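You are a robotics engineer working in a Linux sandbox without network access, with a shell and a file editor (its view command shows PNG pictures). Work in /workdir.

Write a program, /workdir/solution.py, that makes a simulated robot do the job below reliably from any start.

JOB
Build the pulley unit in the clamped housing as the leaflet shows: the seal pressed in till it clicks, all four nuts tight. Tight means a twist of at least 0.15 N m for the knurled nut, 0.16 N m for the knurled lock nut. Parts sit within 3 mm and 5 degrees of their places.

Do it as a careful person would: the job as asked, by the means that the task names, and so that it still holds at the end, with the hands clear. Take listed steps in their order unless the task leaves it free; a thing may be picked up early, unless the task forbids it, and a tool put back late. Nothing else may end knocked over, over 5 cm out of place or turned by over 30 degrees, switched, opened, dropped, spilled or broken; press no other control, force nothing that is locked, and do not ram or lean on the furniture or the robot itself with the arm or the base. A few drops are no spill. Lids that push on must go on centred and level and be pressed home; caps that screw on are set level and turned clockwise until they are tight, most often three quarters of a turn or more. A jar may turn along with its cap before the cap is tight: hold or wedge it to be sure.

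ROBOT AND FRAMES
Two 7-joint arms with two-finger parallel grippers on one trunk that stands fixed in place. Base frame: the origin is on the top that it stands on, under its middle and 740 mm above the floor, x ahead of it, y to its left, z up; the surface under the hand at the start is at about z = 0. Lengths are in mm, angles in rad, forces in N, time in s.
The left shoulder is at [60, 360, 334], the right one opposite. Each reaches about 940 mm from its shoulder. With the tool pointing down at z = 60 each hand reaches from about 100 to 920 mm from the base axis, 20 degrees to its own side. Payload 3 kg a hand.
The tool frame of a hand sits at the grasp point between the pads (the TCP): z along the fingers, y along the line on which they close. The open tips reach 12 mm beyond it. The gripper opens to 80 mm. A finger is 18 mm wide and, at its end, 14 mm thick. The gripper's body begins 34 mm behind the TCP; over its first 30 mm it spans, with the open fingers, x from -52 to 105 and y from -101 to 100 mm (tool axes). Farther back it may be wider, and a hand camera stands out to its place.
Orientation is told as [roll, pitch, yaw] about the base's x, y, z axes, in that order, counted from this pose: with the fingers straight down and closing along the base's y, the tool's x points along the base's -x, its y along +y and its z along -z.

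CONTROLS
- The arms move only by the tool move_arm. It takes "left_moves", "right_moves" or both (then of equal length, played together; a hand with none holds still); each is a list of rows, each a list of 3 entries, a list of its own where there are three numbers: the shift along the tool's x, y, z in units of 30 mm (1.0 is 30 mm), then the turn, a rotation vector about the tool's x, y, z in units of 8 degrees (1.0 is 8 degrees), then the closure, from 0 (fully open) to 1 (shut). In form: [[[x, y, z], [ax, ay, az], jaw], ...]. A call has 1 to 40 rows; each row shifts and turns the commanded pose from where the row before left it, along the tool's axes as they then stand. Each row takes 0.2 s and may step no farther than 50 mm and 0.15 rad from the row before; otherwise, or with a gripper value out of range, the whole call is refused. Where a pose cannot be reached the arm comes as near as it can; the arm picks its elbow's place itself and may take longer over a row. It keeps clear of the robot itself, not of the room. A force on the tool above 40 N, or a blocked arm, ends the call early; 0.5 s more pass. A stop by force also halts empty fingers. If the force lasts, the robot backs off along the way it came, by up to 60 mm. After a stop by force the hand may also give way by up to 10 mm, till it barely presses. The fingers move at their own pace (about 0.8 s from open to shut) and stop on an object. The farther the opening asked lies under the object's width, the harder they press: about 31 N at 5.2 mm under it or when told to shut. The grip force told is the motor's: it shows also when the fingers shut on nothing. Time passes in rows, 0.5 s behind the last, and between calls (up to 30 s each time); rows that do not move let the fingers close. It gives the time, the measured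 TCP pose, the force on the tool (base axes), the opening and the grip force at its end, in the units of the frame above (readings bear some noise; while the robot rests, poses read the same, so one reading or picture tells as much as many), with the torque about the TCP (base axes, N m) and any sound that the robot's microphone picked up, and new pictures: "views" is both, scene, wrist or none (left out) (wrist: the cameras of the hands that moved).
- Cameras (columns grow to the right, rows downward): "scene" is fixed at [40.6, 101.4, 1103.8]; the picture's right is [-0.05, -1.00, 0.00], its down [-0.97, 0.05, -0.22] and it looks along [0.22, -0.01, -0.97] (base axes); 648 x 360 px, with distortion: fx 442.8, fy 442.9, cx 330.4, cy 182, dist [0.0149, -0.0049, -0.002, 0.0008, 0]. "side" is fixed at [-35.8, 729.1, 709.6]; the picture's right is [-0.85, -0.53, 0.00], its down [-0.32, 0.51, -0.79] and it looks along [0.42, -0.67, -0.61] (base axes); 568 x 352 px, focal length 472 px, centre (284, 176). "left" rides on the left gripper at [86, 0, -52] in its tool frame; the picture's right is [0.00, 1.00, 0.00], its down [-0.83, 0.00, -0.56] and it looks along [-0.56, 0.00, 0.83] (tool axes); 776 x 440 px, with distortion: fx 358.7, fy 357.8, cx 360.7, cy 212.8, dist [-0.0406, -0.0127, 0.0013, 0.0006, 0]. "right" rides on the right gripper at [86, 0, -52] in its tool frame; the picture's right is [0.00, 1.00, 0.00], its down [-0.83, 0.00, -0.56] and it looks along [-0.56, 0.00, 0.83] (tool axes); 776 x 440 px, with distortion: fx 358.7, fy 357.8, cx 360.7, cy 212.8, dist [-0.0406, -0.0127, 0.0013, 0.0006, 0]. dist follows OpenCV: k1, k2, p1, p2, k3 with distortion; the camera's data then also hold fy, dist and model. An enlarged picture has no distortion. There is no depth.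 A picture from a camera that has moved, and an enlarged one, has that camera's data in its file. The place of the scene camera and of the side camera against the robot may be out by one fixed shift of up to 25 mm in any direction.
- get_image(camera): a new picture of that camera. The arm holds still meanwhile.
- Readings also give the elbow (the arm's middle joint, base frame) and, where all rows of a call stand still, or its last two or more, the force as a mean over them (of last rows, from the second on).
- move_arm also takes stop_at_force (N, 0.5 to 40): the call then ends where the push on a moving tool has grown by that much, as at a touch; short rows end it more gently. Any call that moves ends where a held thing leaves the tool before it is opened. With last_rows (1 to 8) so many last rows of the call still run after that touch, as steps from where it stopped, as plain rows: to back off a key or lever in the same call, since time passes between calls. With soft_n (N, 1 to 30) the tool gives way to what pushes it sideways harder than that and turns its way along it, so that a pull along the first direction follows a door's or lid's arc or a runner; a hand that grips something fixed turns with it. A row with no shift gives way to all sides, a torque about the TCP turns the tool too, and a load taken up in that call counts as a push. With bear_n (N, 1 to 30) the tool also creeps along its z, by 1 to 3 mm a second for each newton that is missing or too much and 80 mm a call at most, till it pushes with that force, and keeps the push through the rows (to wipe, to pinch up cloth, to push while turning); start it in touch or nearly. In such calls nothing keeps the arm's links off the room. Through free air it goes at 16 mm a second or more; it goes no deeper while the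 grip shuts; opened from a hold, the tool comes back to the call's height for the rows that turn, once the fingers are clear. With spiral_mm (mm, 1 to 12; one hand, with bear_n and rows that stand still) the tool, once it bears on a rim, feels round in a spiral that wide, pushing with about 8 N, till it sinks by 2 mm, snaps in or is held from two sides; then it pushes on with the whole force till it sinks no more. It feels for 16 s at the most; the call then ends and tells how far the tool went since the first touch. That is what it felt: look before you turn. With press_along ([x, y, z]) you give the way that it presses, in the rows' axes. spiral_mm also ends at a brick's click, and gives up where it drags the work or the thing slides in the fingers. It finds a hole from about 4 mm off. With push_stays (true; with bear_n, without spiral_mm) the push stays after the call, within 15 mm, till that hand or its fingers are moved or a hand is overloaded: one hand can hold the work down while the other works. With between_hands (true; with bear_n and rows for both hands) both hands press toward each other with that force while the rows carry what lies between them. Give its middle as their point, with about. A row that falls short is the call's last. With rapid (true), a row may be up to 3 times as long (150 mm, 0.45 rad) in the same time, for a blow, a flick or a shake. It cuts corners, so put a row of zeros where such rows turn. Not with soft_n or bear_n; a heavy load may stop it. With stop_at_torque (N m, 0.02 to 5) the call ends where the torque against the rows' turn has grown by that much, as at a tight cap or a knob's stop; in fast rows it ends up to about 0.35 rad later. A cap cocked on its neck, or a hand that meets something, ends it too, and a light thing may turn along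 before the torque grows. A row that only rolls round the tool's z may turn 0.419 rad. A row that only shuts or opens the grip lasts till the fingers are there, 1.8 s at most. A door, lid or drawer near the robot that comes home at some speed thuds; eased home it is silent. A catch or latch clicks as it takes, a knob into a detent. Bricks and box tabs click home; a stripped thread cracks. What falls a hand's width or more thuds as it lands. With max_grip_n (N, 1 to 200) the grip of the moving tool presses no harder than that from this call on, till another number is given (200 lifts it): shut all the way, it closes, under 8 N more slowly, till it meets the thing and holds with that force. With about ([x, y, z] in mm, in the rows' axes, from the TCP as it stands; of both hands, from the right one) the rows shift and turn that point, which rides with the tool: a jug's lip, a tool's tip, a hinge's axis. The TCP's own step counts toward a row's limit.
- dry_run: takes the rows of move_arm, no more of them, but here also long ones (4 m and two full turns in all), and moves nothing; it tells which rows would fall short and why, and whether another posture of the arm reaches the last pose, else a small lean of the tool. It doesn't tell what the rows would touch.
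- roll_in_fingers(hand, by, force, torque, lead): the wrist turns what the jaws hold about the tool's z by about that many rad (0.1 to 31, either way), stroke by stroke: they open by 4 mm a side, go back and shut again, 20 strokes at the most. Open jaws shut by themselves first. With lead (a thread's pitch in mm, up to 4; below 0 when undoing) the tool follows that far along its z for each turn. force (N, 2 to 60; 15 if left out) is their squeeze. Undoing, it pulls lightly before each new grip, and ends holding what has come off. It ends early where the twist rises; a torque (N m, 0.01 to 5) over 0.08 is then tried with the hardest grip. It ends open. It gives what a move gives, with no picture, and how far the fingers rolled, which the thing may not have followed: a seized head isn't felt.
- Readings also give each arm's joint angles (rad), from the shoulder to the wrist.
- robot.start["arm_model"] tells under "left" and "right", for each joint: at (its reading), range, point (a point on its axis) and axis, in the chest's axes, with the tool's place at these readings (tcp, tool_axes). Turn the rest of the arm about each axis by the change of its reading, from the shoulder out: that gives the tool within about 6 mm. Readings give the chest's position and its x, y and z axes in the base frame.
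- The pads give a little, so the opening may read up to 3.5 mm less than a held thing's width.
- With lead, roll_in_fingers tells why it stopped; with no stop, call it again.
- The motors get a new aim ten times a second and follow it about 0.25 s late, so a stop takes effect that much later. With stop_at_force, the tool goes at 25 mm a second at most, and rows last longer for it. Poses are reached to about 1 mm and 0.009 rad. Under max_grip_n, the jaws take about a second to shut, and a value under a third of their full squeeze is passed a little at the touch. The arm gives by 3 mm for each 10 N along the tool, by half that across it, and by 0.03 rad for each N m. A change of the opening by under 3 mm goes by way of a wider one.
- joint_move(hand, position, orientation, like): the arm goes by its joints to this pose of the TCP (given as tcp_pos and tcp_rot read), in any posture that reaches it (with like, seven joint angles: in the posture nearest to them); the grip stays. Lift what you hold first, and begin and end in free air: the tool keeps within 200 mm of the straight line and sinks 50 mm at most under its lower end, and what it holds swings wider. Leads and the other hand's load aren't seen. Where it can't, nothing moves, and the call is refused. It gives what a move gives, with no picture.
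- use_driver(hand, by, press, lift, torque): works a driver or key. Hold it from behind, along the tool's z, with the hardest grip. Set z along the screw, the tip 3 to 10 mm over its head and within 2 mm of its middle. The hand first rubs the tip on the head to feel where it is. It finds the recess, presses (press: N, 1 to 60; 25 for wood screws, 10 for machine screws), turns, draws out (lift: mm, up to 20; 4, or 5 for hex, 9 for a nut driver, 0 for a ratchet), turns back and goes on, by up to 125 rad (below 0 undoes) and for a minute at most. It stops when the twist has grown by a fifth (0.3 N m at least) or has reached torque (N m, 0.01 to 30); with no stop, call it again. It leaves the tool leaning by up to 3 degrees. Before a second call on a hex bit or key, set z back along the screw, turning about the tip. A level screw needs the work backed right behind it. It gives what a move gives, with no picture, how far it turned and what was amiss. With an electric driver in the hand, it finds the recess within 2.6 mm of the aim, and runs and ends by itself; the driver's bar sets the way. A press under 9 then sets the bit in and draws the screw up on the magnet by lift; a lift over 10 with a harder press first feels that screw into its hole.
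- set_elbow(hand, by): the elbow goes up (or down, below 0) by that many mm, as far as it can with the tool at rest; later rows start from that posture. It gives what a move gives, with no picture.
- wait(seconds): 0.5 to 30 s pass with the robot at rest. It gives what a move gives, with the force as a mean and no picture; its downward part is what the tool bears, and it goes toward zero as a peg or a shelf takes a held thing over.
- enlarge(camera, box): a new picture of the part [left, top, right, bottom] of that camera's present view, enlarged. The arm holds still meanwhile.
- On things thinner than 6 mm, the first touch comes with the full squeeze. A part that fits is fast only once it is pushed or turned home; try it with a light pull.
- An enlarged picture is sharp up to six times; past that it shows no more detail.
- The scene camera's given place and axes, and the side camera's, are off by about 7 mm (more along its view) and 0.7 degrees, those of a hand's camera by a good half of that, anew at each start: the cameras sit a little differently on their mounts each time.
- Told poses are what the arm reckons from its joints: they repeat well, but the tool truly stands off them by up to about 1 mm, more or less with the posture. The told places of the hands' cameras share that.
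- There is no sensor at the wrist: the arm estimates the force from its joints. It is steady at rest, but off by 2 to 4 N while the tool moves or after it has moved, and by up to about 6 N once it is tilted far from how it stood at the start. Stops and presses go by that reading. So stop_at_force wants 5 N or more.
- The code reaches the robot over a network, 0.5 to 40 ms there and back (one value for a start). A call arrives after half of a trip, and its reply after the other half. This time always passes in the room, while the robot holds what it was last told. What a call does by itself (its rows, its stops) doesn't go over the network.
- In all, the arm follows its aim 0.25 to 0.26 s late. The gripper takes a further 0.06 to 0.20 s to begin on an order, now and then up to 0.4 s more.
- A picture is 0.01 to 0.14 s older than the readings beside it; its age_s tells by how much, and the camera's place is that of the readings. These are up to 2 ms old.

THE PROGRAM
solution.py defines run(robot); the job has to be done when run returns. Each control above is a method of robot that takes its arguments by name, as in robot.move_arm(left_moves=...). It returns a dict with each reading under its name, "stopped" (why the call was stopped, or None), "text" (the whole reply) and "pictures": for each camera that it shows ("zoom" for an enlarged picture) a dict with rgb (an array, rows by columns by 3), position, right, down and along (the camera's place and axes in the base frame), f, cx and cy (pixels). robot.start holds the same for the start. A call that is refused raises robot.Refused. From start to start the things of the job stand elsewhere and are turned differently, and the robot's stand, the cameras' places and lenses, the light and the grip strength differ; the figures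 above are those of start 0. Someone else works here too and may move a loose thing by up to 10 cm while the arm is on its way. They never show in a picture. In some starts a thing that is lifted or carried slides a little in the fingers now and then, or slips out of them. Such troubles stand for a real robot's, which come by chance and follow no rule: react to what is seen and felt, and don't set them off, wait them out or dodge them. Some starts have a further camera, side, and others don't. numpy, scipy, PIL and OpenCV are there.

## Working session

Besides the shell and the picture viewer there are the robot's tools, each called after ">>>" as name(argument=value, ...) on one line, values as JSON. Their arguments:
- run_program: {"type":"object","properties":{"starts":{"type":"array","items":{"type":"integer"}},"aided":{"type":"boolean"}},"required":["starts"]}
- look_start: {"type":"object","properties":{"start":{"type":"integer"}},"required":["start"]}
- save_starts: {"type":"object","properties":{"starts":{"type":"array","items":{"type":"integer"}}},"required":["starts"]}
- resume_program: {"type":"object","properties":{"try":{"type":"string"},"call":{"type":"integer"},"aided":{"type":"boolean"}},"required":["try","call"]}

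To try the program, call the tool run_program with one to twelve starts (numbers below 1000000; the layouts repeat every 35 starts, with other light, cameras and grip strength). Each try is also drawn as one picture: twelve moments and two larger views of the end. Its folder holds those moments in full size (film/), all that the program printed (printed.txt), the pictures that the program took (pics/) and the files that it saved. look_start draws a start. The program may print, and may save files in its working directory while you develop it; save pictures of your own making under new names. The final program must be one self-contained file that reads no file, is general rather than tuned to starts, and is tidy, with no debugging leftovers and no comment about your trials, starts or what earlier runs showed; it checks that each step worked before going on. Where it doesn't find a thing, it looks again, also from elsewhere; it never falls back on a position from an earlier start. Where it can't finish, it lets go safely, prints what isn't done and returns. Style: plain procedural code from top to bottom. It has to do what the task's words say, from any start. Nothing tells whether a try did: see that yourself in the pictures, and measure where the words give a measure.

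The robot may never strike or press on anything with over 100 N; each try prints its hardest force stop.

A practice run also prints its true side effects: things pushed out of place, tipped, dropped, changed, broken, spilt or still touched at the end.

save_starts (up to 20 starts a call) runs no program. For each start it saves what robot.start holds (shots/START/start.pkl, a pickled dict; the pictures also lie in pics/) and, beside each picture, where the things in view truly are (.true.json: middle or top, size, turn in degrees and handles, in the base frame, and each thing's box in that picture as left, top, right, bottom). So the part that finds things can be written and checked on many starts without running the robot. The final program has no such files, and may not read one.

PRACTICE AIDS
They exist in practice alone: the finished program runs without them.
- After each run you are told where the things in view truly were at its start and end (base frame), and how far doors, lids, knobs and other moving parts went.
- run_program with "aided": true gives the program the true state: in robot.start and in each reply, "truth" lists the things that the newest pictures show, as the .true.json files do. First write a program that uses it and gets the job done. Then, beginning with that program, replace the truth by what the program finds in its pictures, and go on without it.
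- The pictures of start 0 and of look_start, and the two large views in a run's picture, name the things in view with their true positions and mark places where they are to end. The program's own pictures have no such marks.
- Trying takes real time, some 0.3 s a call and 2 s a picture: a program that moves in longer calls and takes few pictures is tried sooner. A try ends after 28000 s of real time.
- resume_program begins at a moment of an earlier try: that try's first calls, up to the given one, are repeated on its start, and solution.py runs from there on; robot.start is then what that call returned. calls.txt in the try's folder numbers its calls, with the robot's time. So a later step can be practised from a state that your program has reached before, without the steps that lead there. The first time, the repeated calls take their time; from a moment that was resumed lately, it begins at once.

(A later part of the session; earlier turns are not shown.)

```bash
cd /workdir; cat dev/src/10_head.py dev/src/20_motion.py
```

```text
"""Builds the pulley unit in the clamped housing, step by step as the leaflet shows.

Lengths are in mm, angles in rad. A stance is a hand's [x, y, z, yaw, pitch].
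A model is an array of edge points of a thing, each with its tangent.
"""
import itertools
import re

import cv2
import numpy as np
from scipy.optimize import least_squares
from scipy.spatial.transform import Rotation

HANDS = ('left', 'right')
SIDE = {'left': 1, 'right': -1}
SHOULDER = {hand: np.array([60., 360 * SIDE[hand], 334]) for hand in HANDS}
YAW_RANGE = {'left': (-3.5, 1.9), 'right': (-1.9, 3.5)}     # counted from the line shoulder-hand
DOWN = np.diag([-1., 1, -1])
UP = np.array([0, 0, 1.])
FLAT = np.array([1., 1, 0])

# For each kind: the diameter where it is gripped, its height, and the TCP's height over its underside.
SIZE = {'shaft': (25, 146, 118), 'bearing': (52, 15, 17), 'spacer': (33, 16, 18), 'cover': (52, 24, 27),
        'nut': (20, 12, 15), 'seal': (42, 10, 15), 'sleeve': (31, 36, 36), 'pulley': (58, 20, 15),
        'lock nut': (32, 14, 15), 'holder': (72, 16, 0)}
# A radius on its top face, and the colour there: the logarithms of red/green, blue/green and green/100.
LOOKS = {'shaft': (4, .03, -.03, .3), 'bearing': (19.8, .84, -.15, -.65), 'spacer': (15, .22, -.6, .15),
         'cover': (24.2, -.25, .33, -.45), 'nut': (6.6, .28, -.8, .1), 'seal': (18.7, .7, -.47, -.43),
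         'sleeve': (14.3, .08, -.1, -.8), 'pulley': (21, .03, -.03, .6), 'lock nut': (12.2, .1, -.07, -1.1),
         'holder': (25, .03, -.03, -.3)}
COUNT = {**dict.fromkeys(SIZE, 1), 'bearing': 2, 'nut': 3}
TIPPING = (-.5, .85)    # the pitches between which a hand tips a part over on the table
STUD_ANGLES = np.radians([0, 120, -120])
STUDS = np.array([[50 * np.cos(a), 50 * np.sin(a), 0] for a in STUD_ANGLES])

# The hand as balls in the tool's frame (x, y, z, radius): a finger from its pad outward, and the rest.
FINGER = np.array([[-4, 7, 7, 7], [4, 7, 7, 7], [0, 7, -5, 9], [0, 17, -24, 11]])
BODY = np.array([[0, y, z, 20] for y in range(-84, 85, 24) for z in (-53, -72, -90)]
                + [[-40, y, z, 15] for y in (-6, 6) for z in (-54, -70)] + [[0, 0, z, 46] for z in range(-260, -130, 30)]
                + [[93, 0, -65, 21], [45, 0, -87, 9], [65, 0, -79, 9], [0, -68, -127, 23], [0, 88, -115, 14]], float)
# The housing with all on it but the pulley, as upright rounded blocks: x, y, half sides, radius, height.
BLOCKS = np.array([[0, 0, 70, 95, 0, 25], [0, 0, 12, 97, 0, 49], [0, 0, 0, 0, 58, 35], [0, 0, 0, 0, 36, 95],
                   [0, 0, 0, 0, 27, 110], [0, 0, 0, 0, 16, 135], [0, 0, 0, 0, 8, 158]]
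                  + [[x, y, 0, 0, 11, 110] for x, y, _ in STUDS])

rig = {}        # the robot, its last readings and what is known of its hands
world = {}      # what has been seen on the table


class Trouble(Exception):
    """A step cannot be done."""


# ---------------------------------------------------------------- geometry and models

def unit(v):
    return v / np.linalg.norm(v, axis=-1, keepdims=True)


def turn(yaw, pitch=0.):
    angles = np.stack(np.broadcast_arrays(pitch, yaw), -1)
    return Rotation.from_euler('yz', angles.reshape(-1, 2)).as_matrix().reshape(*angles.shape[:-1], 3, 3)


def nearest(angle, to, period=2 * np.pi):
    return angle + period * np.round((to - angle) / period)


def circle(r, z, x=0, y=0):
    a = np.linspace(0, 2 * np.pi, int(np.clip(r * 4, 12, 90)), endpoint=False)
    return np.c_[x + r * np.cos(a), y + r * np.sin(a), np.full(len(a), z), -np.sin(a), np.cos(a), 0 * a]


def rings(z, *radii):
    return np.vstack([circle(r, z) for r in radii])


def line(a, b, n):
    a, b = np.array(a, float), np.array(b, float)
    return np.c_[np.linspace(a, b, 2 * n + 1)[1::2], np.tile(unit(b - a), (n, 1))]


def polygon(corners, n):
    return np.vstack([line(a, b, n) for a, b in zip(corners, corners[1:] + corners[:1])])


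def placed(model, at, R=np.eye(3)):
    return np.c_[model[:, :3] @ R.T + at, model[:, 3:] @ R.T]


def on_side(kind):
    """A round part that lies along x, seen from above: some lines along it, and its steps."""
    width, height, _ = SIZE[kind]
    sections = SHAFT_SECTIONS if kind == 'shaft' else [(-height / 2, height / 2, width / 2)]
    return np.vstack([line([a, r * lane, width / 2], [b, r * lane, width / 2], int((b - a) / 10) + 2)
                      for a, b, r in sections for lane in (-.9, -.45, .45, .9)]
                     + [line([x, -.7 * r, width / 2], [x, .7 * r, width / 2], 5) for *ends, r in sections for x in ends])


SHAFT_SECTIONS = [(-62, -49, 16), (-49, 50, 12.5), (50, 73, 7)]
HOUSING = np.vstack(
    [rings(88, 36, 28), circle(58, 34.8), polygon([[70, 95, 22], [-70, 95, 22], [-70, -95, 22], [70, -95, 22]], 20)]
    + [circle(r, z, x, y) for x, y, _ in STUDS for r, z in ((2, 109), (7, 88))]
    + [circle(6, 24.2, x, y) for x in (-55, 55) for y in (-80, 80)]
    + [polygon([[7.6 * np.cos(a), y + 7.6 * np.sin(a), 47.7] for a in np.arange(6) * np.pi / 3], 3)
       for y in (-68, 68)])
LEAFLET = polygon([[0, 211, 0], [0, -211, 0], [145, -211, 258], [145, 211, 258]], 8)
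MODEL = {'shaft': np.vstack([circle(6.5, 146), circle(12.5, 122.5)[::2], circle(16, 24)[::3]]),
         'bearing': rings(15, 25, 22.8, 16.8, 13.8), 'spacer': rings(16, 16, 13.8), 'nut': rings(12, 9.2, 4.1),
         'seal': rings(10, 20.3, 17.1), 'sleeve': rings(36, 15.1, 13.6), 'pulley': rings(20, 28.2, 13.75),
         'lock nut': rings(14, 15.2, 9.2), 'holder': rings(16, 35.3, 13.9),
         'cover': np.vstack([rings(24, 26, 22.5), circle(36, 12), circle(16.7, 14.5)]
                            + [circle(r, 12, x, y) for x, y, _ in STUDS for r in (10.4, 4.6)])}


# ---------------------------------------------------------------- moving

def act(control, **arguments):
    """Calls a control, keeps its readings and listens for the seal's latch."""
    reply = getattr(rig['robot'], control)(**arguments)
    rig['read'].update(reply)
    for sound in re.findall('snap|pop', ' '.join(re.findall('heard:.*', reply['text']))):
        world['latched'] = sound == 'snap'
    if 'out of reach' in reply['text']:
        reply['stopped'] = reply['stopped'] or 'out of reach'
    return reply


def other(hand):
    return HANDS[hand == 'left']


def pose(hand):
    """The TCP's measured place and axes."""
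    read = rig['read']
    return np.array(read[hand + '_tcp_pos']), Rotation.from_euler('xyz', read[hand + '_tcp_rot']).as_matrix() @ DOWN


def bearing_from(hand, at):
    """The direction from a hand's shoulder to a place."""
    return np.arctan2(at[1] - SHOULDER[hand][1], at[0] - SHOULDER[hand][0])


def stance(hand):
    """The hand's measured stance, its yaw counted as far round as the wrist is wound."""
    at, (_, pitch, yaw) = pose(hand)[0], rig['read'][hand + '_tcp_rot']
    return np.r_[at, nearest(yaw, bearing_from(hand, at) + SIDE[hand] * rig['read'][hand + '_joint angles'][6]), pitch]


def tool_axes(s):
    return turn(s[..., 3], s[..., 4]) @ DOWN


def lifted(s, by):
    return s + [0, 0, by, 0, 0]


def moved_out(s, by):
    """The stance shifted away from the nearer shoulder."""
    return s + np.r_[by * unit(s[:2] - SHOULDER[HANDS[int(s[1] < 0)]][:2]), 0, 0, 0]


def backed(s, by):
    return s - np.r_[by * tool_axes(s)[:, 2], 0, 0]


def between(stances, pace, twist):
    """Small steps along straight lines through the stances."""
    steps = []
    for a, b in zip(stances, stances[1:]):
        n = np.ceil(max(np.linalg.norm(b[:3] - a[:3]) / pace, np.linalg.norm(b[3:] - a[3:]) / twist, 1))
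        steps += list(np.linspace(a, b, int(n) + 1)[1:])
    return np.array(steps)


def row(hand, roll=0., width=None):
    """A row that stays in place, but may roll the hand clockwise or set its opening."""
    if width is not None:
        rig['width'][hand] = min(width, 80)
    return [[0, 0, 0], [0, 0, float(roll / np.radians(8))], float(1 - rig['width'][hand] / 80)]


def rows_through(hand, goals, pace, twist):
    (at, R), rows = pose(hand), []
    for s in between([stance(hand), *goals], pace, twist):
        Q = tool_axes(s)
        rows.append([(R.T @ (s[:3] - at) / 30).tolist(),
                     (Rotation.from_matrix(R.T @ Q).as_rotvec() / np.radians(8)).tolist(), row(hand)[2]])
        at, R = s[:3], Q
    return rows


def play(hand, rows, **options):
    for i in range(0, len(rows), 40):
        reply = act('move_arm', **{hand + '_moves': rows[i:i + 40]}, **options)
        if reply['stopped']:
            break
    return reply


def move(hand, *goals, pace=40, twist=.13, rest=1, **options):
    return play(hand, rows_through(hand, goals, pace, twist) + [row(hand)] * rest, **options)


def set_jaws(hand, width):
    """Opens or shuts the fingers; gives the opening that they reach."""
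    return play(hand, [row(hand, width=width), row(hand)])[hand + '_width']


def reachable(hand, goals):
    rows = rows_through(hand, goals, 150, .8)
    return len(rows) <= 40 and 'short' not in rig['robot'].dry_run(**{hand + '_moves': rows})['text']


def downward(hand):
    return (pose(hand)[1].T @ -UP).tolist()


# ---------------------------------------------------------------- keeping clear

def discs(part):
    """The room that a part takes up, as upright cylinders: x, y, radius, height."""
    width, height, _ = SIZE[part['kind']]
    shape = np.array({'cover': [[0, 0, 36, 24]] + [[x, y, 11, 12] for x, y, _ in STUDS], 'shaft': [[0, 0, 16, 146]]
                      }.get(part['kind'], [[0, 0, width / 2, height]]), float)
    return np.c_[shape[:, :2] @ turn(part['yaw'])[:2, :2].T, shape[:, 2:]] + np.insert(part['at'], 2, 0)


def gap(points, parts):
    """The distance from points to the nearest of some parts, the housing and the leaflet."""
    pulley = [] if world['left']['pulley'] else [[0, 0, 0, 0, 29, 139]]
    blocks = np.array([*np.array([*BLOCKS, *pulley]) + np.r_[world['housing'], 0, 0, 0]]
                      + [[*disc[:2], 0, 0, *disc[2:]] for part in parts for disc in discs(part)])
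    aside = np.linalg.norm(np.maximum(abs(points[..., None, :2] - blocks[:, :2]) - blocks[:, 2:4], 0), axis=-1)
    aside, above = aside - blocks[:, 4], points[..., None, 2] - blocks[:, 5]
    low = np.where((aside > 0) & (above > 0), np.hypot(aside, above), np.maximum(aside, above)).min(-1)
    x, y, z = np.moveaxis((points - world['leaflet'][0]) @ turn(world['leaflet'][1]), -1, 0)
    return np.minimum(low, np.max([abs(y) - 212, .49 * z - .87 * x, z - 267], 0))


def arm_shape(hand, stances):
    """The wrist joint's place, and whether the arm is at ease: not folded up, stretched, leaning back or crowded."""
    along = tool_axes(stances)[..., 2]
    flange = stances[..., :3] - 207 * along - SHOULDER[hand]
    outward = flange * FLAT
    wrist = flange - 88 * unit(outward - along * (outward * along).sum(-1, keepdims=True))
    span = np.linalg.norm(wrist, axis=-1)
    rise = np.arcsin(wrist[..., 2] / span) + np.arccos(np.clip((span ** 2 - 47600) / (653 * span), -1, 1))
    apart = np.linalg.norm((stances[..., :3] - 100 * along - SHOULDER[other(hand)]) * FLAT, axis=-1)
    return wrist + SHOULDER[hand], (span > 208) & (span < 700) & (327 * np.cos(rise) > -110) & (apart > 225)


def clearance(hand, stances, width=None, skip=None):
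    """The least room that the hand and its wrist have in each stance; given a width, also the fingers and their load."""
    balls, load = [*BODY], rig['load'][hand]
    if width:
        balls += [(ball + [0, width / 2, 0, 0]) * [1, side, 1, 1] for ball in FINGER for side in (-1, 1)]
    if width and load:
        rim = circle(61 if load['kind'] == 'cover' else SIZE[load['kind']][0] / 2, 0)[::6]
        balls += [[*point, 1] for point in [load['at'], *placed(rim, load['at'], load['axes'])[:, :3]]]
    balls, parts = np.array(balls), [part for part in world['parts'] if part is not skip]
    centres = stances[:, None, :3] + balls[:, :3] @ np.swapaxes(tool_axes(stances), 1, 2)
    return np.min([(gap(centres, parts) - balls[:, 3]).min(1), gap(arm_shape(hand, stances)[0], parts) - 60,
                   (centres[:, :len(BODY), 2] - BODY[:, 3]).min(1)], 0)


def raised(hand, s, height):
    """The stance brought up to a height, and out from the shoulders as far as the arm needs."""
    s = np.r_[s[:2], max(s[2], height), s[3:]]
    return next((moved_out(s, by) for by in range(0, 260, 10) if arm_shape(hand, moved_out(s, by))[1]), s)


def route(hand, here, goal):
    """The lowest clear way between two stances: up, round the shoulder, and down."""
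    ways = []
    for height in (70, 150, 210, 270, 330):
        a, b = raised(hand, here, height), raised(hand, goal, height)
        arc, hub = np.linspace(a, b, int(np.linalg.norm(b[:2] - a[:2]) / 120) + 2), SHOULDER[hand][:2]
        radii = np.linspace(np.linalg.norm(a[:2] - hub), np.linalg.norm(b[:2] - hub), len(arc))
        arc[:, :2] = hub + unit(arc[:, :2] - hub) * radii[:, None]
        way = [raised(hand, s, 0) for s in arc] + [goal]
        steps = between([here, here, *way], 12, .12)
        room, count = clearance(hand, steps, rig['read'][hand + '_width'] + 1), np.arange(len(steps))
        wanted = np.minimum(np.minimum(room[0] + 2 * count, room[-1] + 2 * count[::-1]) - 3, 18)
        ways.append((min((room - wanted).min(), 0), -height, way))
    return max(ways, key=lambda option: option[:2])[2]


def travel(hand, goal):
    """Takes the hand through free air to a stance; tells whether it is there."""
    for _ in range(3):
        reply = move(hand, *route(hand, stance(hand), goal), rest=2)
        if 'out of reach' not in reply['text']:
            break
    return not reply['stopped'] and np.linalg.norm(pose(hand)[0] - goal[:3]) < 15


def park(hand):
    y = SIDE[hand] * np.clip(450 + SIDE[hand] * world['housing'][1], 380, 520)
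    goal = np.array([470, y, 330, -1.57 * SIDE[hand], 0])
    if np.linalg.norm(pose(hand)[0] - goal[:3]) > 20:
        travel(hand, goal)


def wrist_yaws(hand, place, yaws, margin=0):
    """Those of the yaws, give or take whole turns, that the wrist can take at a place; the easiest first."""
    ahead, (low, high) = bearing_from(hand, place), YAW_RANGE[hand]
    yaws = np.add.outer(yaws, 2 * np.pi * np.arange(-1, 2)).ravel() - ahead
    return [ahead + yaw for yaw in sorted(yaws, key=abs) if low + margin <= yaw <= high - margin]
```

```bash
cd /workdir; cat dev/src/30_vision.py
```

```text
# ---------------------------------------------------------------- seeing

def camera_axes(raw):
    return np.array([raw['right'], raw['down'], raw['along']], float).T


def project(pic, points, fix=None):
    """Pixel places of points; fix is the shift (mm) and turn (0.01 rad) of the camera on its mount."""
    fix = rig['fix'][pic['hand']] if fix is None else fix
    q = ((points - pic['at']) @ pic['axes'] - fix[:3]) @ Rotation.from_rotvec(fix[3:] / 100).as_matrix().T
    return q[..., :2] / np.maximum(q[..., 2:], 1) * pic['f'] + pic['centre'] - .5


def enlarged(hand, box):
    raw = act('enlarge', camera=hand, box=[int(round(v)) for v in box])['pictures']['zoom']
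    return {'hand': hand, 'at': np.array(raw['position'], float), 'axes': camera_axes(raw), 'f': raw['f'],
            'centre': np.array([raw['cx'], raw['cy']]), 'rgb': raw['rgb'],
            'soft': cv2.GaussianBlur(np.sqrt(raw['rgb'].astype(np.float32) + 4) * 16, (0, 0), .8)}


def shoot(hand, points, margin=8):
    """A picture from the hand's camera, enlarged on some points."""
    mount, (at, R) = rig['mount'][hand], pose(hand)
    uv = project({**mount, 'at': at + R @ mount['at'], 'axes': R @ mount['axes']}, points)
    size, low, high = mount['size'], uv.min(0) - margin, uv.max(0) + margin
    half = size / 2 * np.clip(((high - low) / size).max(), 1 / 6, 1)
    middle = np.clip((low + high) / 2, half, size - half)
    return enlarged(hand, np.r_[middle - half, middle + half])


def shoot_all(hand):
    """The hand camera's whole view, as four enlarged pictures that overlap."""
    size = np.tile(rig['mount'][hand]['size'], 2)
    return [enlarged(hand, size * [x, y, x + .53, y + .53]) for y in (0, .47) for x in (0, .47)]


def edge_field(pic, corner, size, step, signed):
    """The edges of a level plane seen from above, as complex numbers: toward the light, or twice their direction."""
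    cells = np.float32([[0, 0, 0], [0, size[1], 0], [size[0], 0, 0], [*size, 0]])
    warp = cv2.getPerspectiveTransform(np.float32(project(pic, corner + cells * step)), cells[:, [1, 0]].copy())
    image = cv2.warpPerspective(pic['soft'], warp, (int(size[1]), int(size[0])), borderValue=(np.nan,) * 3)
    image = cv2.GaussianBlur(image, (5, 5), .8) / 8
    slopes = [cv2.Sobel(layer, -1, 0, 1) + 1j * cv2.Sobel(layer, -1, 1, 0) for layer in cv2.split(image)]
    edges = sum(slope / 3 if signed else slope * slope for slope in slopes)
    shown = np.isfinite(edges)
    edges = np.where(shown, edges, 0)
    return edges / (abs(edges) + 4), shown


def match(pics, model, centre, reach, step, yaws=(0,), signed=False):
    """How well a model's edges are seen, for each yaw and each place of a grid round centre; and the grid's corner."""
    n, k = (np.ones(2) * reach / step).astype(int), int(np.linalg.norm(model[:, :2], axis=1).max() / step) + 2
    scores, corner = np.zeros((len(yaws), *(2 * n + 1)), np.float32), centre - np.r_[n, 0] * step
    for z in np.unique(model[:, 2]):
        fields, shown = zip(*(edge_field(pic, corner + [-k * step, -k * step, z], 2 * (n + k) + 1, step, signed)
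                              for pic in pics))
        field = sum(fields) / np.maximum(np.float32(sum(shown)), 1)
        for score, yaw in zip(scores, yaws):
            edges, kernel = placed(model[model[:, 2] == z], 0, turn(yaw)), np.zeros((2 * k + 1, 2 * k + 1), complex)
            normals = unit(edges[:, 3:5]) @ [1j, -1]
            np.add.at(kernel, tuple((edges[:, :2] / step + k).round().astype(int).T), normals ** (1 if signed else 2))
            for half in (np.real, np.imag):
                score += cv2.matchTemplate(np.float32(half(field)), np.float32(half(kernel)), cv2.TM_CCORR)
    return scores / len(model), corner


def search(pics, model, centre, reach, step, yaws=(0,), signed=False):
    """The best match: its score, place and yaw."""
    scores, corner = match(pics, model, centre, reach, step, yaws, signed)
    turned, i, j = np.unravel_index(scores.argmax(), scores.shape)
    return float(scores.max()), corner + np.array([i, j, 0]) * step, yaws[turned]


def level_seen(pics, model, place, heights):
    """The height, of some, at which a model is seen over a place; None if it is not there."""
    score, z = max((search(pics, model, place + z * UP, 1.5, .25)[0], z) for z in heights)
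    log('level', z, score)
    return z if score > .3 else None


def colour_likeness(pics, part):
    """How well the colour at a part's place suits its kind, from 0 to 1."""
    kind, likeness = part['kind'], [0]
    face = on_side(kind) * [.6, .6, 1, 1, 1, 1] if part['lying'] else circle(LOOKS[kind][0], SIZE[kind][1])
    for pic in pics:
        u, v = project(pic, placed(face, part['at'], turn(part['yaw']))[:, :3]).round().astype(int).T
        if min(u.min(), v.min()) >= 0 and u.max() < pic['rgb'].shape[1] and v.max() < pic['rgb'].shape[0]:
            r, g, b = np.median(pic['rgb'][v, u], 0) + 1.
            off = (np.log([r / g, b / g, g / 100]) - LOOKS[kind][1:]) / [.25, .3, 1]
            likeness.append(np.exp(-.5 * off @ off))
    return max(likeness)


def edge_offsets(pic, uv, normals, reach):
    """How far along its normal each point finds an edge, and with what weight."""
    along, steps = normals[:, ::-1] * [-1, 1], np.arange(-reach - 1, reach + 1.01, .5)
    profile = 0
    for aside in (-2, 0, 2):
        q = (uv[:, None] + normals[:, None] * steps[:, None] + aside * along[:, None]).astype(np.float32)
        profile += cv2.remap(pic['soft'], q[..., 0], q[..., 1], cv2.INTER_LINEAR, borderMode=cv2.BORDER_REPLICATE) / 3
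    slope, steps = np.linalg.norm(profile[:, 2:] - profile[:, :-2], axis=2), steps[2:-2]
    before, peak, after = slope[:, :-2], slope[:, 1:-1], slope[:, 2:]
    worth = (peak >= after) * (peak > before) * np.minimum(peak, 15) * np.exp(-.5 * (steps / (.6 * reach)) ** 2)
    best = np.arange(len(uv)), worth.argmax(1)
    before, peak, after = before[best], peak[best], after[best]
    offsets = steps[best[1]] + .25 * (before - after) / np.minimum(before - 2 * peak + after, -1e-6)
    shown = ((uv > 3) & (uv < np.array(pic['soft'].shape[1::-1]) - 4)).all(1)
    return np.clip(offsets, -reach, reach), (worth[best] > 0) * (peak > 3) * shown * np.minimum(peak / 10, 1)


def fit(pics, shape, start, spread, reaches=(6, 4, 3, 2, 2)):
    """Refines the numbers x until the model shape(x) lies on the pictures' edges; gives x and the share that does."""
    start, spread = np.array(start, float), np.array(spread, float)
    x = start.copy()

    def pixels(x, ahead=0.):
        model, fix = shape(x)
        return np.stack([project(pic, model[:, :3] + ahead * model[:, 3:], fix) for pic in pics])

    for reach in reaches:
        uv = pixels(x)
        normals = unit(pixels(x, .1) - uv + 1e-9)[..., ::-1] * [1, -1]
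        offsets, weights = np.hstack([edge_offsets(pic, *edge, reach) for pic, *edge in zip(pics, uv, normals)])
        slopes = np.stack([((pixels(x + 1e-3 * e) - uv) * normals).sum(-1).ravel() * 1e3 for e in np.eye(len(x))], 1)
        change = np.zeros(len(x))
        for _ in range(8):
            w = weights / (1 + ((slopes @ change - offsets) / (reach / 4)) ** 2) ** 2
            change = np.linalg.solve(slopes.T @ (slopes * w[:, None]) + np.diag(spread ** -2),
                                     slopes.T @ (w * offsets) - (x - start) / spread ** 2)
        x += change
    return x, float(np.mean((weights > 0) & (abs(slopes @ change - offsets) < 1.2)))
```

```bash
cd /workdir; cat dev/src/40_survey.py
```

```text
# ---------------------------------------------------------------- finding things

def wake(robot):
    rig.update(robot=robot, read=dict(robot.start), width={}, mount={}, fix={}, load={}, axis={})
    world.update(parts=[], left=dict(COUNT), surveys=0, spoilt=[], latched=False)
    for hand in HANDS:
        raw = robot.start['pictures'].get(hand) or act('get_image', camera=hand)['pictures'][hand]
        at, R = pose(hand)
        rig['mount'][hand] = {'hand': hand, 'at': R.T @ (raw['position'] - at), 'axes': R.T @ camera_axes(raw),
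                              'f': raw['f'], 'centre': np.array([raw['cx'], raw['cy']]),
                              'size': np.array(raw['rgb'].shape[1::-1])}
        rig['width'][hand], rig['fix'][hand], rig['load'][hand] = 80, np.zeros(6), None


def overview():
    """Views of the whole table from high above, from somewhat other places each time."""
    views, shift = [], (0, -60, 40)[world['surveys'] % 3]
    world['surveys'] += 1
    for hand in HANDS:
        rig['width'][hand] = 80
        move(hand, raised(hand, stance(hand), 340), np.array([530, 380 * SIDE[hand], 400, 0, .5]))
    for hand in HANDS:
        for x, y in ((530, 130), (345, 130), (345, 380), (530, 380)):
            move(hand, np.array([x + abs(shift) / 3, (y + shift) * SIDE[hand], 400, 0, .6]), rest=2)
            views.append(shoot_all(hand))
    return views


def find_fixtures(views):
    """Finds the housing and the leaflet; tells whether both are seen."""
    pics = sum(views, [])
    housing, world['housing'], _ = search(pics, HOUSING, np.array([330., 0, 0]), (150, 300), 2.5)
    leaflet, *world['leaflet'] = search(pics, LEAFLET, np.array([530., 0, 0]), (160, 320), 4,
                                        np.radians(range(-20, 21)), signed=True)
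    log('fixtures', housing, world['housing'], leaflet, *world['leaflet'])
    return min(housing, leaflet) > .2


def calibrate(hand):
    """Looks at the housing from all round, and so learns how the camera sits and where this arm finds the axis."""
    park(other(hand))
    axis, pics = world['housing'], []
    ahead = bearing_from(hand, axis)
    for yaw, pitch, out, z in ((0, .6, 60, 260), (-1.2, 0, 0, 185), (.4, 0, 0, 185), (1.9, 0, 0, 185), (3.2, 0, 0, 185)):
        travel(hand, np.r_[axis + turn(ahead) @ [out, 0, z], ahead - SIDE[hand] * yaw, pitch])
        pics.append(shoot(hand, HOUSING[:, :3] + axis))
    seen = [project(pic, search([pic], HOUSING, axis, 30, 1)[1] + 60 * UP) for pic in pics]
    rough = least_squares(lambda x: np.ravel([project(pic, [*x[2:], 60], np.r_[x[:2], 0, 0, 0, 0]) - uv
                                              for pic, uv in zip(pics, seen)]), np.r_[0, 0, axis[:2]], loss='soft_l1').x
    x, share = fit(pics, lambda x: (placed(HOUSING, x[6:9], turn(x[9] / 100)), x[:6]),
                   np.r_[rough[:2], 0, 0, 0, 0, rough[2:], 0, 0], [3, 3, 4, .5, .5, .5, 3, 3, .5, 1],
                   (24, 20, 16, 12, 8, 6, 4, 3, 2, 2))
    rig['fix'][hand], rig['axis'][hand], world['housing'] = x[:6], x[6:9] * FLAT, x[6:9] * FLAT
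    log('cal', hand, x, share)
    return share > .4


def sightings(views, kind, level=0, lying=False):
    """Places on the table or the housing's plate where two views seem to show a part, each with its merit."""
    if lying:
        model, yaws, step = on_side(kind), np.radians(range(0, 360, 4)), 2
    else:
        model, yaws, step = MODEL[kind][MODEL[kind][:, 2] > 12 * (kind == 'cover')], (0,), 1.5
    best, second, found = -1, -1, []
    for view in views:
        scores, corner = match(view, model, np.array([360., -50, level]), (330, 640), step, yaws)
        scores = np.array([cv2.dilate(score, np.ones((2, 2))) for score in scores])
        best, second = np.maximum(best, scores), np.maximum(second, np.minimum(best, scores))
    scores, turned = (best + second).max(0) / 2, (best + second).argmax(0)
    for i, j in np.argwhere((scores == cv2.dilate(scores, np.ones((11, 11)))) & (scores > .3)):
        at, yaw = corner + np.array([i - .5, j - .5, 0]) * step, yaws[turned[i, j]]
        if gap(at + 9 * UP, []) > 8 and (gap(at, []) < 1 if level else gap(at, []) > SIZE[kind][0] / 2 - 6):
            part = {'kind': kind, 'at': at, 'yaw': yaw, 'lying': lying}
            found.append({**part, 'merit': scores[i, j] * sorted(colour_likeness(view, part) for view in views)[-2]})
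    return [part for part in found if part['merit'] > .3]


def sift(found):
    """As many sightings of each kind as there are parts left; of two that overlap, the better and larger one wins."""
    parts = []
    for part in sorted(found, key=lambda part: -part['merit'] - SIZE[part['kind']][0] / 300):
        kind, (x, y, _) = part['kind'], part['at']
        if ([known['kind'] for known in parts].count(kind) < world['left'][kind]
                and all(np.hypot(u - x, v - y) - r > SIZE[kind][0] / 2 - 6
                        for known in parts for u, v, r, _ in discs(known))):
            parts.append(part)
    return parts


def missing(kind):
    """Whether fewer parts of a kind are plainly seen than are left to fit."""
    plain = [part for part in world['parts'] if part['kind'] == kind and part['merit'] > (.65, .44)[kind == 'shaft']]
    return len(plain) < world['left'][kind]


def find_parts(views):
    """Notes the parts on the table; those that are missing there are sought on the plate and on their sides."""
    found = [part for kind in SIZE if world['left'][kind] for part in sightings(views, kind)]
    world['parts'] = sift(found)
    for kind in filter(missing, SIZE):
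        found += sightings(views, kind, 25) + sightings(views, kind, 35)
        if kind not in ('cover', 'holder'):
            found += sightings(views, kind, lying=True)
    world['parts'] = sift(found)
    for part in world['parts']:
        if part['kind'] == 'cover':
            part['yaw'] = search(sum(views, []), MODEL['cover'], part['at'], 3, 1, np.radians(range(-60, 60, 3)))[2]
        log('part', part['kind'], part['at'], part['yaw'], part['merit'], 'LYING' * part['lying'])
    keep(views)


def survey():
    for _ in range(3):
        views = overview()
        if find_fixtures(views) and all(calibrate(hand) for hand in HANDS) and find_fixtures(views):
            world['housing'] = np.mean(list(rig['axis'].values()), 0)
            return find_parts(views)
    raise Trouble('the housing and the leaflet cannot be made out')


def locate(hand, part):
    """Finds from close above a part's exact place and whether it lies on its side; tells whether it is still there."""
    kind, models = part['kind'], (MODEL[part['kind']], on_side(part['kind']))
    pic = shoot(hand, placed(models[part['lying']], part['at'], turn(part['yaw']))[:, :3], 30)
    step, spins = (.4, np.radians(range(-60, 60, 2))) if kind == 'cover' else (.2, (0,))
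    looks = [(*search([pic], models[0], part['at'], 12, step, spins), False)]
    if looks[0][0] < .55 and kind != 'cover':
        looks.append((*search([pic], models[1], part['at'], 12, .4, np.radians(range(0, 360, 3))), True))
    score, at, yaw, lying = max(looks, key=lambda look: look[0])
    x, share = fit([pic], lambda x: (placed(models[lying], x[:3], turn(x[3] / 100)), None), np.r_[at, 100 * yaw],
                   [1, 1, .5, 2 if lying or kind == 'cover' else .001])
    log('locate', kind, score, x, share, x[:3] - part['at'], 'LYING' * lying)
    draw(pic, placed(models[lying], x[:3], turn(x[3] / 100)), '#loc.jpg')
    dump('loc', pic, hand=hand, part=part)
    seen = {'kind': kind, 'at': np.r_[x[:2], at[2]], 'yaw': x[3] / 100, 'lying': lying}
    if score < .31 or colour_likeness([pic], seen) < .2:
        return False
    part.update(seen)
    return True
```

```bash
cd /workdir; cat dev/src/50_grasp.py
```

```text
# ---------------------------------------------------------------- picking up and holding

def opening(part):
    return SIZE[part['kind']][0] + (24 if part['lying'] else 13)


def approach(grip):
    """The stances on the way to a grip: one to look from, one just above the part, and the grip itself."""
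    return [backed(lifted(grip, 22), 68), lifted(grip, 22), grip]


def grip_stances(hand, part):
    """The stances that put a hand's pads on a part, and how far beside its middle each of them does."""
    kind, at, pitches = part['kind'], part['at'], np.arange(-4, 13) * .075
    if part['lying']:
        yaws = wrist_yaws(hand, at, [part['yaw'], part['yaw'] + np.pi])
        at, height = at + turn(part['yaw']) @ [46 * (kind == 'shaft'), 0, 0], max(SIZE[kind][0] / 2, 15)
        pitches, shifts = pitches[pitches < .7], [0]
    else:
        yaws, height, shifts = bearing_from(hand, at) + np.arange(*YAW_RANGE[hand], .1), SIZE[kind][2], [0, -5, 5]
    yaw, pitch, shift = (a.ravel() for a in np.meshgrid(yaws, pitches, shifts))
    z = height + 12 * (np.cos(pitch) - 1) + 9 * np.sin(abs(pitch))
    return np.c_[at + np.c_[shift * np.cos(yaw), shift * np.sin(yaw), z], yaw, pitch], shift


def grips(hand, part):
    """The grips on a part for which a hand has room, each with its cost."""
    stances, shifts = grip_stances(hand, part)
    ahead, found = bearing_from(hand, part['at']), []
    reach = np.linalg.norm((part['at'] - SHOULDER[hand]) * FLAT)
    for s, shift in zip(stances, shifts):
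        steps = between(approach(s), 23, 1)
        if arm_shape(hand, steps)[1].all():
            room = clearance(hand, steps, opening(part), part).min()
            cost = 40 * abs(s[4]) + 2 * abs(s[3] - ahead) + 2.5 * abs(shift) + max(reach - 400, 0) / 25
            if room > -4:
                found.append((cost + np.interp(room, [-4, 0, 4, 20], [100, 25, 0, -8]), hand, part, s))
    return found


def resembles(hand, grip, others):
    return any(hand == who and abs(grip - like) @ [.02, .02, 0, 1, 4] < .4 for who, like in others)


def plan_grasp(parts):
    """The easiest grip on one of some parts that the arm can reach, if need be only just, and carry on from."""
    options = sorted((option for part in parts for hand in HANDS for option in grips(hand, part)),
                     key=lambda option: option[0])
    for spare in (4, 0):
        refused = list(world['spoilt'])
        for cost, hand, part, grip in options:
            if not resembles(hand, grip, refused):
                park(other(hand))
                look, above, low = (moved_out(s, -spare) for s in approach(grip))
                over = np.r_[world['housing'] + 200 * UP, bearing_from(hand, world['housing']), grip[4]]
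                if reachable(hand, [*route(hand, stance(hand), look), above, low, above, *route(hand, above, over)]):
                    log('grasp', part['kind'], hand, grip, cost, clearance(hand, grip[None], opening(part), part), spare, len(refused))
                    return hand, part, grip
                refused.append((hand, grip))
    return None


def holds(hand):
    """Whether the fingers are still shut on the part."""
    load = rig['load'][hand]
    return bool(load) and abs(rig['read'][hand + '_width'] - SIZE[load['kind']][0] + 1.5) < 3.5


def let_go(hand):
    load, rig['load'][hand] = rig['load'][hand], None
    if load:
        set_jaws(hand, max(SIZE[load['kind']][0], rig['read'][hand + '_width']) + 8)


def grasp(hand, part, grip):
    """Comes down on a part and shuts the fingers; tells whether they hold it, and backs off if they don't."""
    look, above, _ = approach(grip)
    rig['width'][hand] = opening(part)
    if any(move(hand, goal, pace=5, stop_at_force=10)['stopped'] for goal in (above, grip)):
        world['spoilt'].append((hand, grip))
    else:
        set_jaws(hand, 0)
        at, R = pose(hand)
        rig['load'][hand] = {'kind': part['kind'], 'at': R.T @ (part['at'] - at) * [1, 0, 1],
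                             'axes': R.T @ turn(part['yaw'])}
        if holds(hand):
            world['parts'] = [known for known in world['parts'] if known is not part]
            return True
        let_go(hand)
    move(hand, *[above] * int(stance(hand)[2] < above[2]), look, pace=20)
    return False


def pick(hand, part, grip):
    """Takes a close look at a standing part, grips it and lifts it off the table; tells whether it is held."""
    rig['width'][hand], expected = 80, part['at']
    if not travel(hand, approach(grip)[0]) or not locate(hand, part) or part['lying']:
        return False
    grip[:3] += part['at'] - expected
    if grasp(hand, part, grip):
        move(hand, approach(grip)[1], pace=10)
        return True
    return False


def holding_stance(hand, place, yaw):
    """The stance near a yaw in which the held part stands upright on a place, a cover's holes toward the studs."""
    load = rig['load'][hand]
    s = np.array([0, 0, 0, yaw, np.arctan2(load['axes'][0, 2], -load['axes'][2, 2])])
    if load['kind'] == 'cover':
        ear = tool_axes(s) @ load['axes'][:, 0]
        s[3] -= nearest(np.arctan2(ear[1], ear[0]), 0, 2 * np.pi / 3)
    s[:3] = place - tool_axes(s) @ load['at']
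    return s


def empty_spot(hand, pitches):
    """A spot in front of the hand's shoulder where it has room, also at some pitches; and the stance for it."""
    options = []
    for x, y, aside in itertools.product(range(380, 461, 20), range(140, 441, 20), (0, -1.5, 1.5)):
        spot = np.array([x, y * SIDE[hand], 0.])
        end = holding_stance(hand, spot, bearing_from(hand, spot) + aside)
        stances = np.array([end, *[[*spot[:2], 18, end[3], pitch] for pitch in pitches]])
        room = min(gap(spot, world['parts']), 120) + 10 * min(clearance(hand, stances).min(), 10)
        if arm_shape(hand, stances)[1].all():
            options.append((20 * abs(aside) - room, spot, stances))
    options.sort(key=lambda option: option[0])
    _, spot, stances = next((option for option in options[:40] if reachable(
        hand, [*route(hand, stance(hand), lifted(option[2][0], 30)), *option[2]])), options[0])
    log('set aside', stances[0], _, clearance(hand, stances))
    return spot, stances[0]


def set_aside(hand, middles=()):
    """Sets down the part that a hand still holds, and tips it a quarter turn for each given height of its middle."""
    if holds(hand):
        spot, end = empty_spot(hand, TIPPING if middles else ())
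        travel(hand, lifted(end, 30))
        move(hand, lifted(end, -9), pace=3, stop_at_force=8)
        for middle in middles:
            grip = np.r_[spot[:2], max(middle, 18), end[3], TIPPING[0]]
            end = np.r_[spot + turn(end[3]) @ [grip[2] - middle, 0, 20], end[3], TIPPING[1]]
            set_jaws(hand, SIZE[rig['load'][hand]['kind']][0] + 8)
            move(hand, lifted(stance(hand), 4), grip, pace=3, twist=.08)
            set_jaws(hand, 0)
            move(hand, lifted(grip, 25), lifted(end, 25), pace=8, twist=.08)
            move(hand, lifted(end, -4), pace=3, stop_at_force=8)
        let_go(hand)
        move(hand, *approach(end)[1::-1], pace=20)
    let_go(hand)


def stand_up(hand, part):
    """Sets a part upright that lies on its side: a ring by tipping it, the shaft by letting it swing down."""
    ahead, rig['width'][hand] = bearing_from(hand, part['at']), 80
    travel(hand, raised(hand, np.r_[part['at'] + turn(ahead) @ [42, 0, 150], ahead, .6], 0))
    plan = locate(hand, part) and plan_grasp([part])
    if not (plan and travel(plan[0], approach(plan[2])[0]) and grasp(*plan)):
        return
    hand, _, grip = plan
    if part['lying'] and part['kind'] == 'shaft':
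        move(hand, lifted(grip, 135), pace=6, rest=4, max_grip_n=9)
        play(hand, [row(hand)] * 3, max_grip_n=200)
        axes = (turn(0, grip[4] - .14 * np.cos(grip[3] - part['yaw'])) @ DOWN).T
        rig['load'][hand].update(at=axes @ (-119 * UP), axes=axes)
        set_aside(hand)
    else:
        move(hand, approach(grip)[1], pace=10)
        set_aside(hand, [SIZE[part['kind']][0] / 2] * part['lying'])


def fetch(kind):
    """Picks up a part of a kind, looking over the table again where that fails; gives the hand that holds it."""
    for _ in range(8):
        plan = plan_grasp([part for part in world['parts'] if part['kind'] == kind])
        if plan and not plan[1]['lying'] and pick(*plan):
            return plan[0]
        if plan and plan[1]['lying']:
            stand_up(*plan[:2])
        find_parts(overview())
    raise Trouble(f'the {kind} cannot be found or picked up')


def note_slide(hand):
    """Looks how far the held part has slid down between the fingers."""
    load, (at, R) = rig['load'][hand], pose(hand)
    model, base = MODEL[load['kind']], at + R @ load['at']
    slide = level_seen([shoot(hand, model[:, :3] + base, 45)], model, base, range(-12, 3))
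    if slide and slide < -2:
        load['at'] += R.T @ (slide * UP)
```

```bash
cd /workdir; cat dev/src/60_build.py; cat dev/dbg.py
```

```text
# ---------------------------------------------------------------- building

def carry(hand, place, heights):
    """Brings the held part over a place, turned so that it can go down through some heights; tells whether it is there."""
    ahead, yaws = bearing_from(hand, place), np.arange(*YAW_RANGE[hand], .2)
    ends = np.array([holding_stance(hand, place + heights[-1] * UP, ahead + yaw) for yaw in yaws])
    costs = abs(ends[:, 3] - ahead) - np.minimum(clearance(hand, ends), 10)
    for end in ends[costs.argsort()[:10]]:
        top = lifted(end, heights[0] - heights[-1])
        if reachable(hand, route(hand, stance(hand), top) + [end]):
            log('carry', end, clearance(hand, end[None]))
            return travel(hand, top) and holds(hand)
    return False


def sink(hand, place):
    """Lowers the held part's underside to a place, feeling round where it catches; tells whether it gets there."""
    goal = holding_stance(hand, place, stance(hand)[3])
    caught = move(hand, goal, pace=5, twist=.03, stop_at_force=10)['stopped']
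    if caught and holds(hand) and stance(hand)[2] > goal[2] + 2.5:
        play(hand, [row(hand)] * 2, bear_n=8, spiral_mm=4, press_along=downward(hand))
        if stance(hand)[2] > goal[2] + 2.5:
            move(hand, np.r_[stance(hand)[:2], goal[2:]], pace=3, stop_at_force=7)
    return holds(hand) and stance(hand)[2] < goal[2] + 4


def turn_home(hand):
    """Turns the shaft to and fro on its socket under a light push; tells whether its square foot drops in."""
    axis, first, base = rig['axis'][hand], stance(hand)[3], holding_stance(hand, 0, 0)[2]
    for yaw in first - SIDE[hand] * np.array([1.7, 0, 1.7, 0]):
        move(hand, holding_stance(hand, axis + 9 * UP, stance(hand)[3]), pace=1.5, stop_at_force=7)
        if holds(hand) and stance(hand)[2] > base + 17:
            foot = axis + (stance(hand)[2] - base) * UP
            move(hand, *[holding_stance(hand, foot, step) for step in np.linspace(stance(hand)[3], yaw, 18)[1:]],
                 twist=.055, bear_n=6, press_along=downward(hand), stop_at_torque=.35)
        if not holds(hand) or stance(hand)[2] < base + 17:
            return holds(hand)
    return False


def lower(hand, place, heights):
    """Lowers the held part through some heights over a place; where it is stuck or lost, the hand comes up again."""
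    top, shaft = stance(hand)[2], rig['load'][hand]['kind'] == 'shaft'
    if not shaft:
        note_slide(hand)
    if all(sink(hand, place + z * UP) for z in heights) and (not shaft or turn_home(hand)):
        return True
    if not holds(hand):
        let_go(hand)
    move(hand, lifted(stance(hand), top - stance(hand)[2]), pace=10)
    return False


def withdraw(hand):
    move(hand, lifted(stance(hand), max(195 - stance(hand)[2], 0)), pace=25)


def height_seen(hand, kind, spot, seat):
    """Looks down on a spot of the housing from two sides; gives the height of a part's underside there, or None."""
    place, model, pics = rig['axis'][hand] + spot, MODEL[kind][MODEL[kind][:, 2] > SIZE[kind][1] - 30], []
    heights = np.arange(seat - 10, seat + 20 if kind in ('shaft', 'nut', 'lock nut') else 135)
    rig['width'][hand], yaws = 80, bearing_from(hand, place) + SIDE[hand] * np.array([.5, -1.6])
    for yaw in sorted(yaws, key=lambda yaw: abs(yaw - stance(hand)[3])):
        travel(hand, raised(hand, np.r_[place + turn(yaw) @ [30, 0, 200], yaw, 0], 0))
        pics.append(shoot(hand, np.vstack([model[:, :3] + place + z * UP for z in heights[[0, -1]]])))
        dump('seat', pics[-1], hand=hand, kind=kind, spot=spot, seat=seat)
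    log('height', kind, seat)
    return level_seen(pics, model, place, heights)


def take_off(kind, place, turn_over=False):
    """Takes a part off the housing again and sets it aside on the table, if need be on its other face."""
    plan = plan_grasp([{'kind': kind, 'at': place, 'yaw': 0, 'lying': False}])
    if not (plan and travel(plan[0], approach(plan[2])[0]) and grasp(*plan)):
        raise Trouble(f'the {kind} cannot be gripped to take it off again')
    hand, _, grip = plan
    if move(hand, lifted(grip, 175 - place[2]), pace=5, stop_at_force=20)['stopped']:
        let_go(hand)
        withdraw(hand)
    else:
        set_aside(hand, [SIZE[kind][1] / 2, SIZE[kind][0] / 2] * turn_over)


def install(kind, heights, seat, spot=0):
    """Lowers a part through some heights over a spot of the housing and sees that it rests on its seat; gives the hand.

    A nut that sinks past its seat, which is the start of its thread, is upside down and is turned over.
    """
    for _ in range(8):
        hand = fetch(kind)
        place = rig['axis'][hand] + spot
        if holds(hand) and carry(hand, place, heights) and lower(hand, place, heights):
            let_go(hand)
            withdraw(hand)
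        else:
            log('lost or askew', kind)
            set_aside(hand)
            find_parts(overview())
            if not missing(kind):
                continue
            park(other(hand))
        height = height_seen(hand, kind, spot, seat)
        if height is not None:
            sunk = 'nut' in kind and bool(height < seat - 4.5)
            if not sunk and height < seat + (5 if kind in ('shaft', 'nut') else 9):
                world['left'][kind] -= 1
                world['parts'] = sift(world['parts'])
                return hand
            log('lost: not on its seat', kind)
            take_off(kind, place + height * UP, sunk)
        find_parts(overview())
    raise Trouble(f'the {kind} cannot be brought to its seat')


def strokes(hand, kind, place, middle, tops, squeeze, sweep):
    """Comes down over a nut and turns it, three strokes at each of the heights; gives the last stance."""
    width = SIZE[kind][0]
    starts = [np.r_[place + z * UP, middle + sweep / 2, 0] for z in tops]
    rig['width'][hand] = width + 7
    park(other(hand))
    if not travel(hand, lifted(starts[0], 195 - tops[0])) or any(
            move(hand, goal, pace=5, stop_at_force=10)['stopped'] for goal in (lifted(starts[0], 20), starts[0])):
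        withdraw(hand)
        raise Trouble(f'the fingers cannot get round the {kind}')
    for start in starts:
        rows = rows_through(hand, [start], 10, .13)
        for _ in range(3):
            rows += [row(hand, width=width - squeeze), row(hand)] + [row(hand, sweep / 4)] * 4 + [row(hand)]
            rows += [row(hand, width=width + 7)] + [row(hand, -sweep / 4)] * 4 + [row(hand)]
        play(hand, rows)
    return starts[-1]


def tighten(hand, kind, spot, middle, seat):
    """Spins a nut nearly down by strokes about a middle yaw, then turns it on till the wrist feels it tight."""
    small = kind == 'nut'
    tops = seat + (np.linspace(20, 16.5, 9) if small else np.linspace(21.5, 15.5, 8))
    last = strokes(hand, kind, rig['axis'][hand] + spot, middle, tops, 6 if small else 3, 1.45)
    set_jaws(hand, 0)
    torque = np.clip(rig['read'][hand + '_grasp_force'] * SIZE[kind][0] / 2300, .19, .25)
    set_jaws(hand, SIZE[kind][0] + 7)
    for tried in range(60):
        move(hand, last, pace=5)
        reply = act('roll_in_fingers', hand=hand, by=1 if small else 2, force=60, lead=1,
                    torque=float(max(torque - tried / 200, .19)))
        if 'torque asked for' in reply['text']:
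            break
    withdraw(hand)
    height = height_seen(hand, kind, spot, seat)
    if 'torque asked for' not in reply['text'] or height is None or height > seat + 3:
        raise Trouble(f'the {kind} is not screwed down tight')


def fit_nut(angle, stud):
    """Sets a nut on its stud and tightens it with a hand that can face the shaft from there."""
    hand = install('nut', (175, 116, 101.5), 101.5, stud)
    place = world['housing'] + stud
    hand = next(hand for hand in (hand, *HANDS) if wrist_yaws(hand, place, [angle], .8))
    tighten(hand, 'nut', stud, wrist_yaws(hand, place, [angle], .8)[0], 95)


def press_seal(hand):
    """Presses the seal with a fingertip on either side of the shaft till it clicks."""
    axis, rig['width'][hand] = rig['axis'][hand], 35
    park(other(hand))
    for aside, force in ((0, 20), (-1, 28), (-.5, 35)):
        s = np.array([0, 0, 0, bearing_from(hand, axis) + SIDE[hand] * aside, .78])
        s[:3] = axis - tool_axes(s) @ [-9, 0, 12]
        if travel(hand, lifted(s, 190)):
            move(hand, lifted(s, 150), pace=15)
            move(hand, lifted(s, 120), pace=5, stop_at_force=10)
            move(hand, lifted(s, 103), pace=1.5, stop_at_force=force)
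        withdraw(hand)
        if world['latched']:
            return
    raise Trouble('the seal does not click home')


def close_up(hand):
    """Presses the seal home and fits what lies over it, taking that off again if the seal is heard to spring out."""
    for _ in range(3):
        press_seal(hand)
        for kind, release, seat in (('sleeve', 113, 82.5), ('pulley', 119.5, 118.5), ('lock nut', 148, 147.5)):
            if world['left'][kind] and world['latched']:
                hand = install(kind, (175, 163, release), seat)
        axis = rig['axis'][hand]
        if world['latched']:
            tighten(hand, 'lock nut', 0, bearing_from(hand, axis), 138.5)
            experiment(hand)
            if world['latched']:
                return
            strokes(hand, 'lock nut', axis, bearing_from(hand, axis), np.linspace(154, 162, 10), 6, -1.45)
            withdraw(hand)
        for kind, height in (('lock nut', 147.5), ('pulley', 118.5)):
            if not world['left'][kind]:
                world['left'][kind] = 1
                take_off(kind, axis + height * UP)
                find_parts(overview())
    raise Trouble('the seal does not stay home')


def run(robot):
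    wake(robot)
    try:
        survey()
        install('shaft', (130, 32), 12)
        for kind, release, seat in (('bearing', 110, 36.5), ('spacer', 109, 51.5), ('bearing', 110, 67.5),
                                    ('cover', 100, 83)):
            install(kind, (175, 163, release), seat)
        for angle, stud in zip(STUD_ANGLES, STUDS):
            fit_nut(angle, stud)
        close_up(install('seal', (175, 163, 111.5), 102))
        print('The pulley unit is built.')
    except (Trouble, robot.Refused) as trouble:
        unfitted = [kind for kind in SIZE if world['left'][kind] and kind != 'holder']
        print(f'Not done: {trouble}. Parts not fitted: {", ".join(unfitted) or "none"}.')
    if 'leaflet' in world:
        for hand in HANDS:
            set_aside(hand)
            park(hand)


import pickle,builtins
_log=open('log.txt','w')
def log(*a):
    print(*[np.round(v,2).tolist() if isinstance(v,(np.ndarray,float,np.floating)) else v for v in a],file=_log,flush=True)
_act=act
_n=[0]
def act(control,**k):
    r=_act(control,**k);_n[0]+=1
    if control not in('enlarge','get_image'):
        h=k.get('hand') or ('left' if 'left_moves' in k else 'right');d=rig['read']
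        extra=[l for l in r.get('text','').split('\n') if not l.startswith(('left_','right_','chest','t:','stops so','left joints','right joints'))]
        log(f"    #{_n[0]} {d['t']:.0f} {control[:4]} {h[0]} {stance(h).round(2).tolist()} F{d[h+'_ft_force']} T{d[h+'_ft_torque'][2]} w{d[h+'_width']}/{d[h+'_grasp_force']}",*extra)
    else: log(f'    #{_n[0]} pic')
    return r
def draw(pic,E,name,fix=None,k=1):
    im=cv2.resize(pic['rgb'][:,:,::-1],None,fx=k,fy=k,interpolation=cv2.INTER_CUBIC)
    for u,v in project(pic,E[:,:3],fix):
        if abs(u)+abs(v)<1e4: cv2.circle(im,(int(((u+.5)*k-.5)*16),int(((v+.5)*k-.5)*16)),14,(0,255,0),-1,cv2.LINE_AA,4)
    if name: cv2.imwrite(name.replace('#',f'{_n[0]:04d}_'),im)
    return im
def slim(pics): return [{k:(cv2.imencode('.png',v)[1] if k=='rgb' else v) for k,v in p.items() if k!='soft'} for p in pics]
def keep(views): pickle.dump(dict(pics=slim(sum(views,[])),fix=rig['fix'],axis=rig['axis'],world=world,mount=rig['mount']),open('survey.pkl' if world['surveys']==1 else f'survey{world["surveys"]}.pkl','wb'))
def experiment(hand): pass
def dump(tag,pic,**k): pickle.dump(dict(pic=slim([pic])[0],rig={a:rig[a] for a in('fix','axis','mount','load')},read={a:b for a,b in rig['read'].items() if a!='pictures'},**k),open(f'{_n[0]:04d}_{tag}.pkl','wb'))
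```

```bash
cd /workdir; grep -n -i "short\|out of reach" runs/034/*/log.txt | cut -c1-420 | head; ls runs/034 runs/034/* | head -20; python -m pyflakes --version 2>&1; python -m pycodestyle --version 2>&1
```

```text
python3.13: No module named pyflakes
python3.13: No module named pycodestylegrep: runs/034/*/log.txt: No such file or directory
ls: cannot access 'runs/034': No such file or directory
ls: cannot access 'runs/034/*': No such file or directory
```

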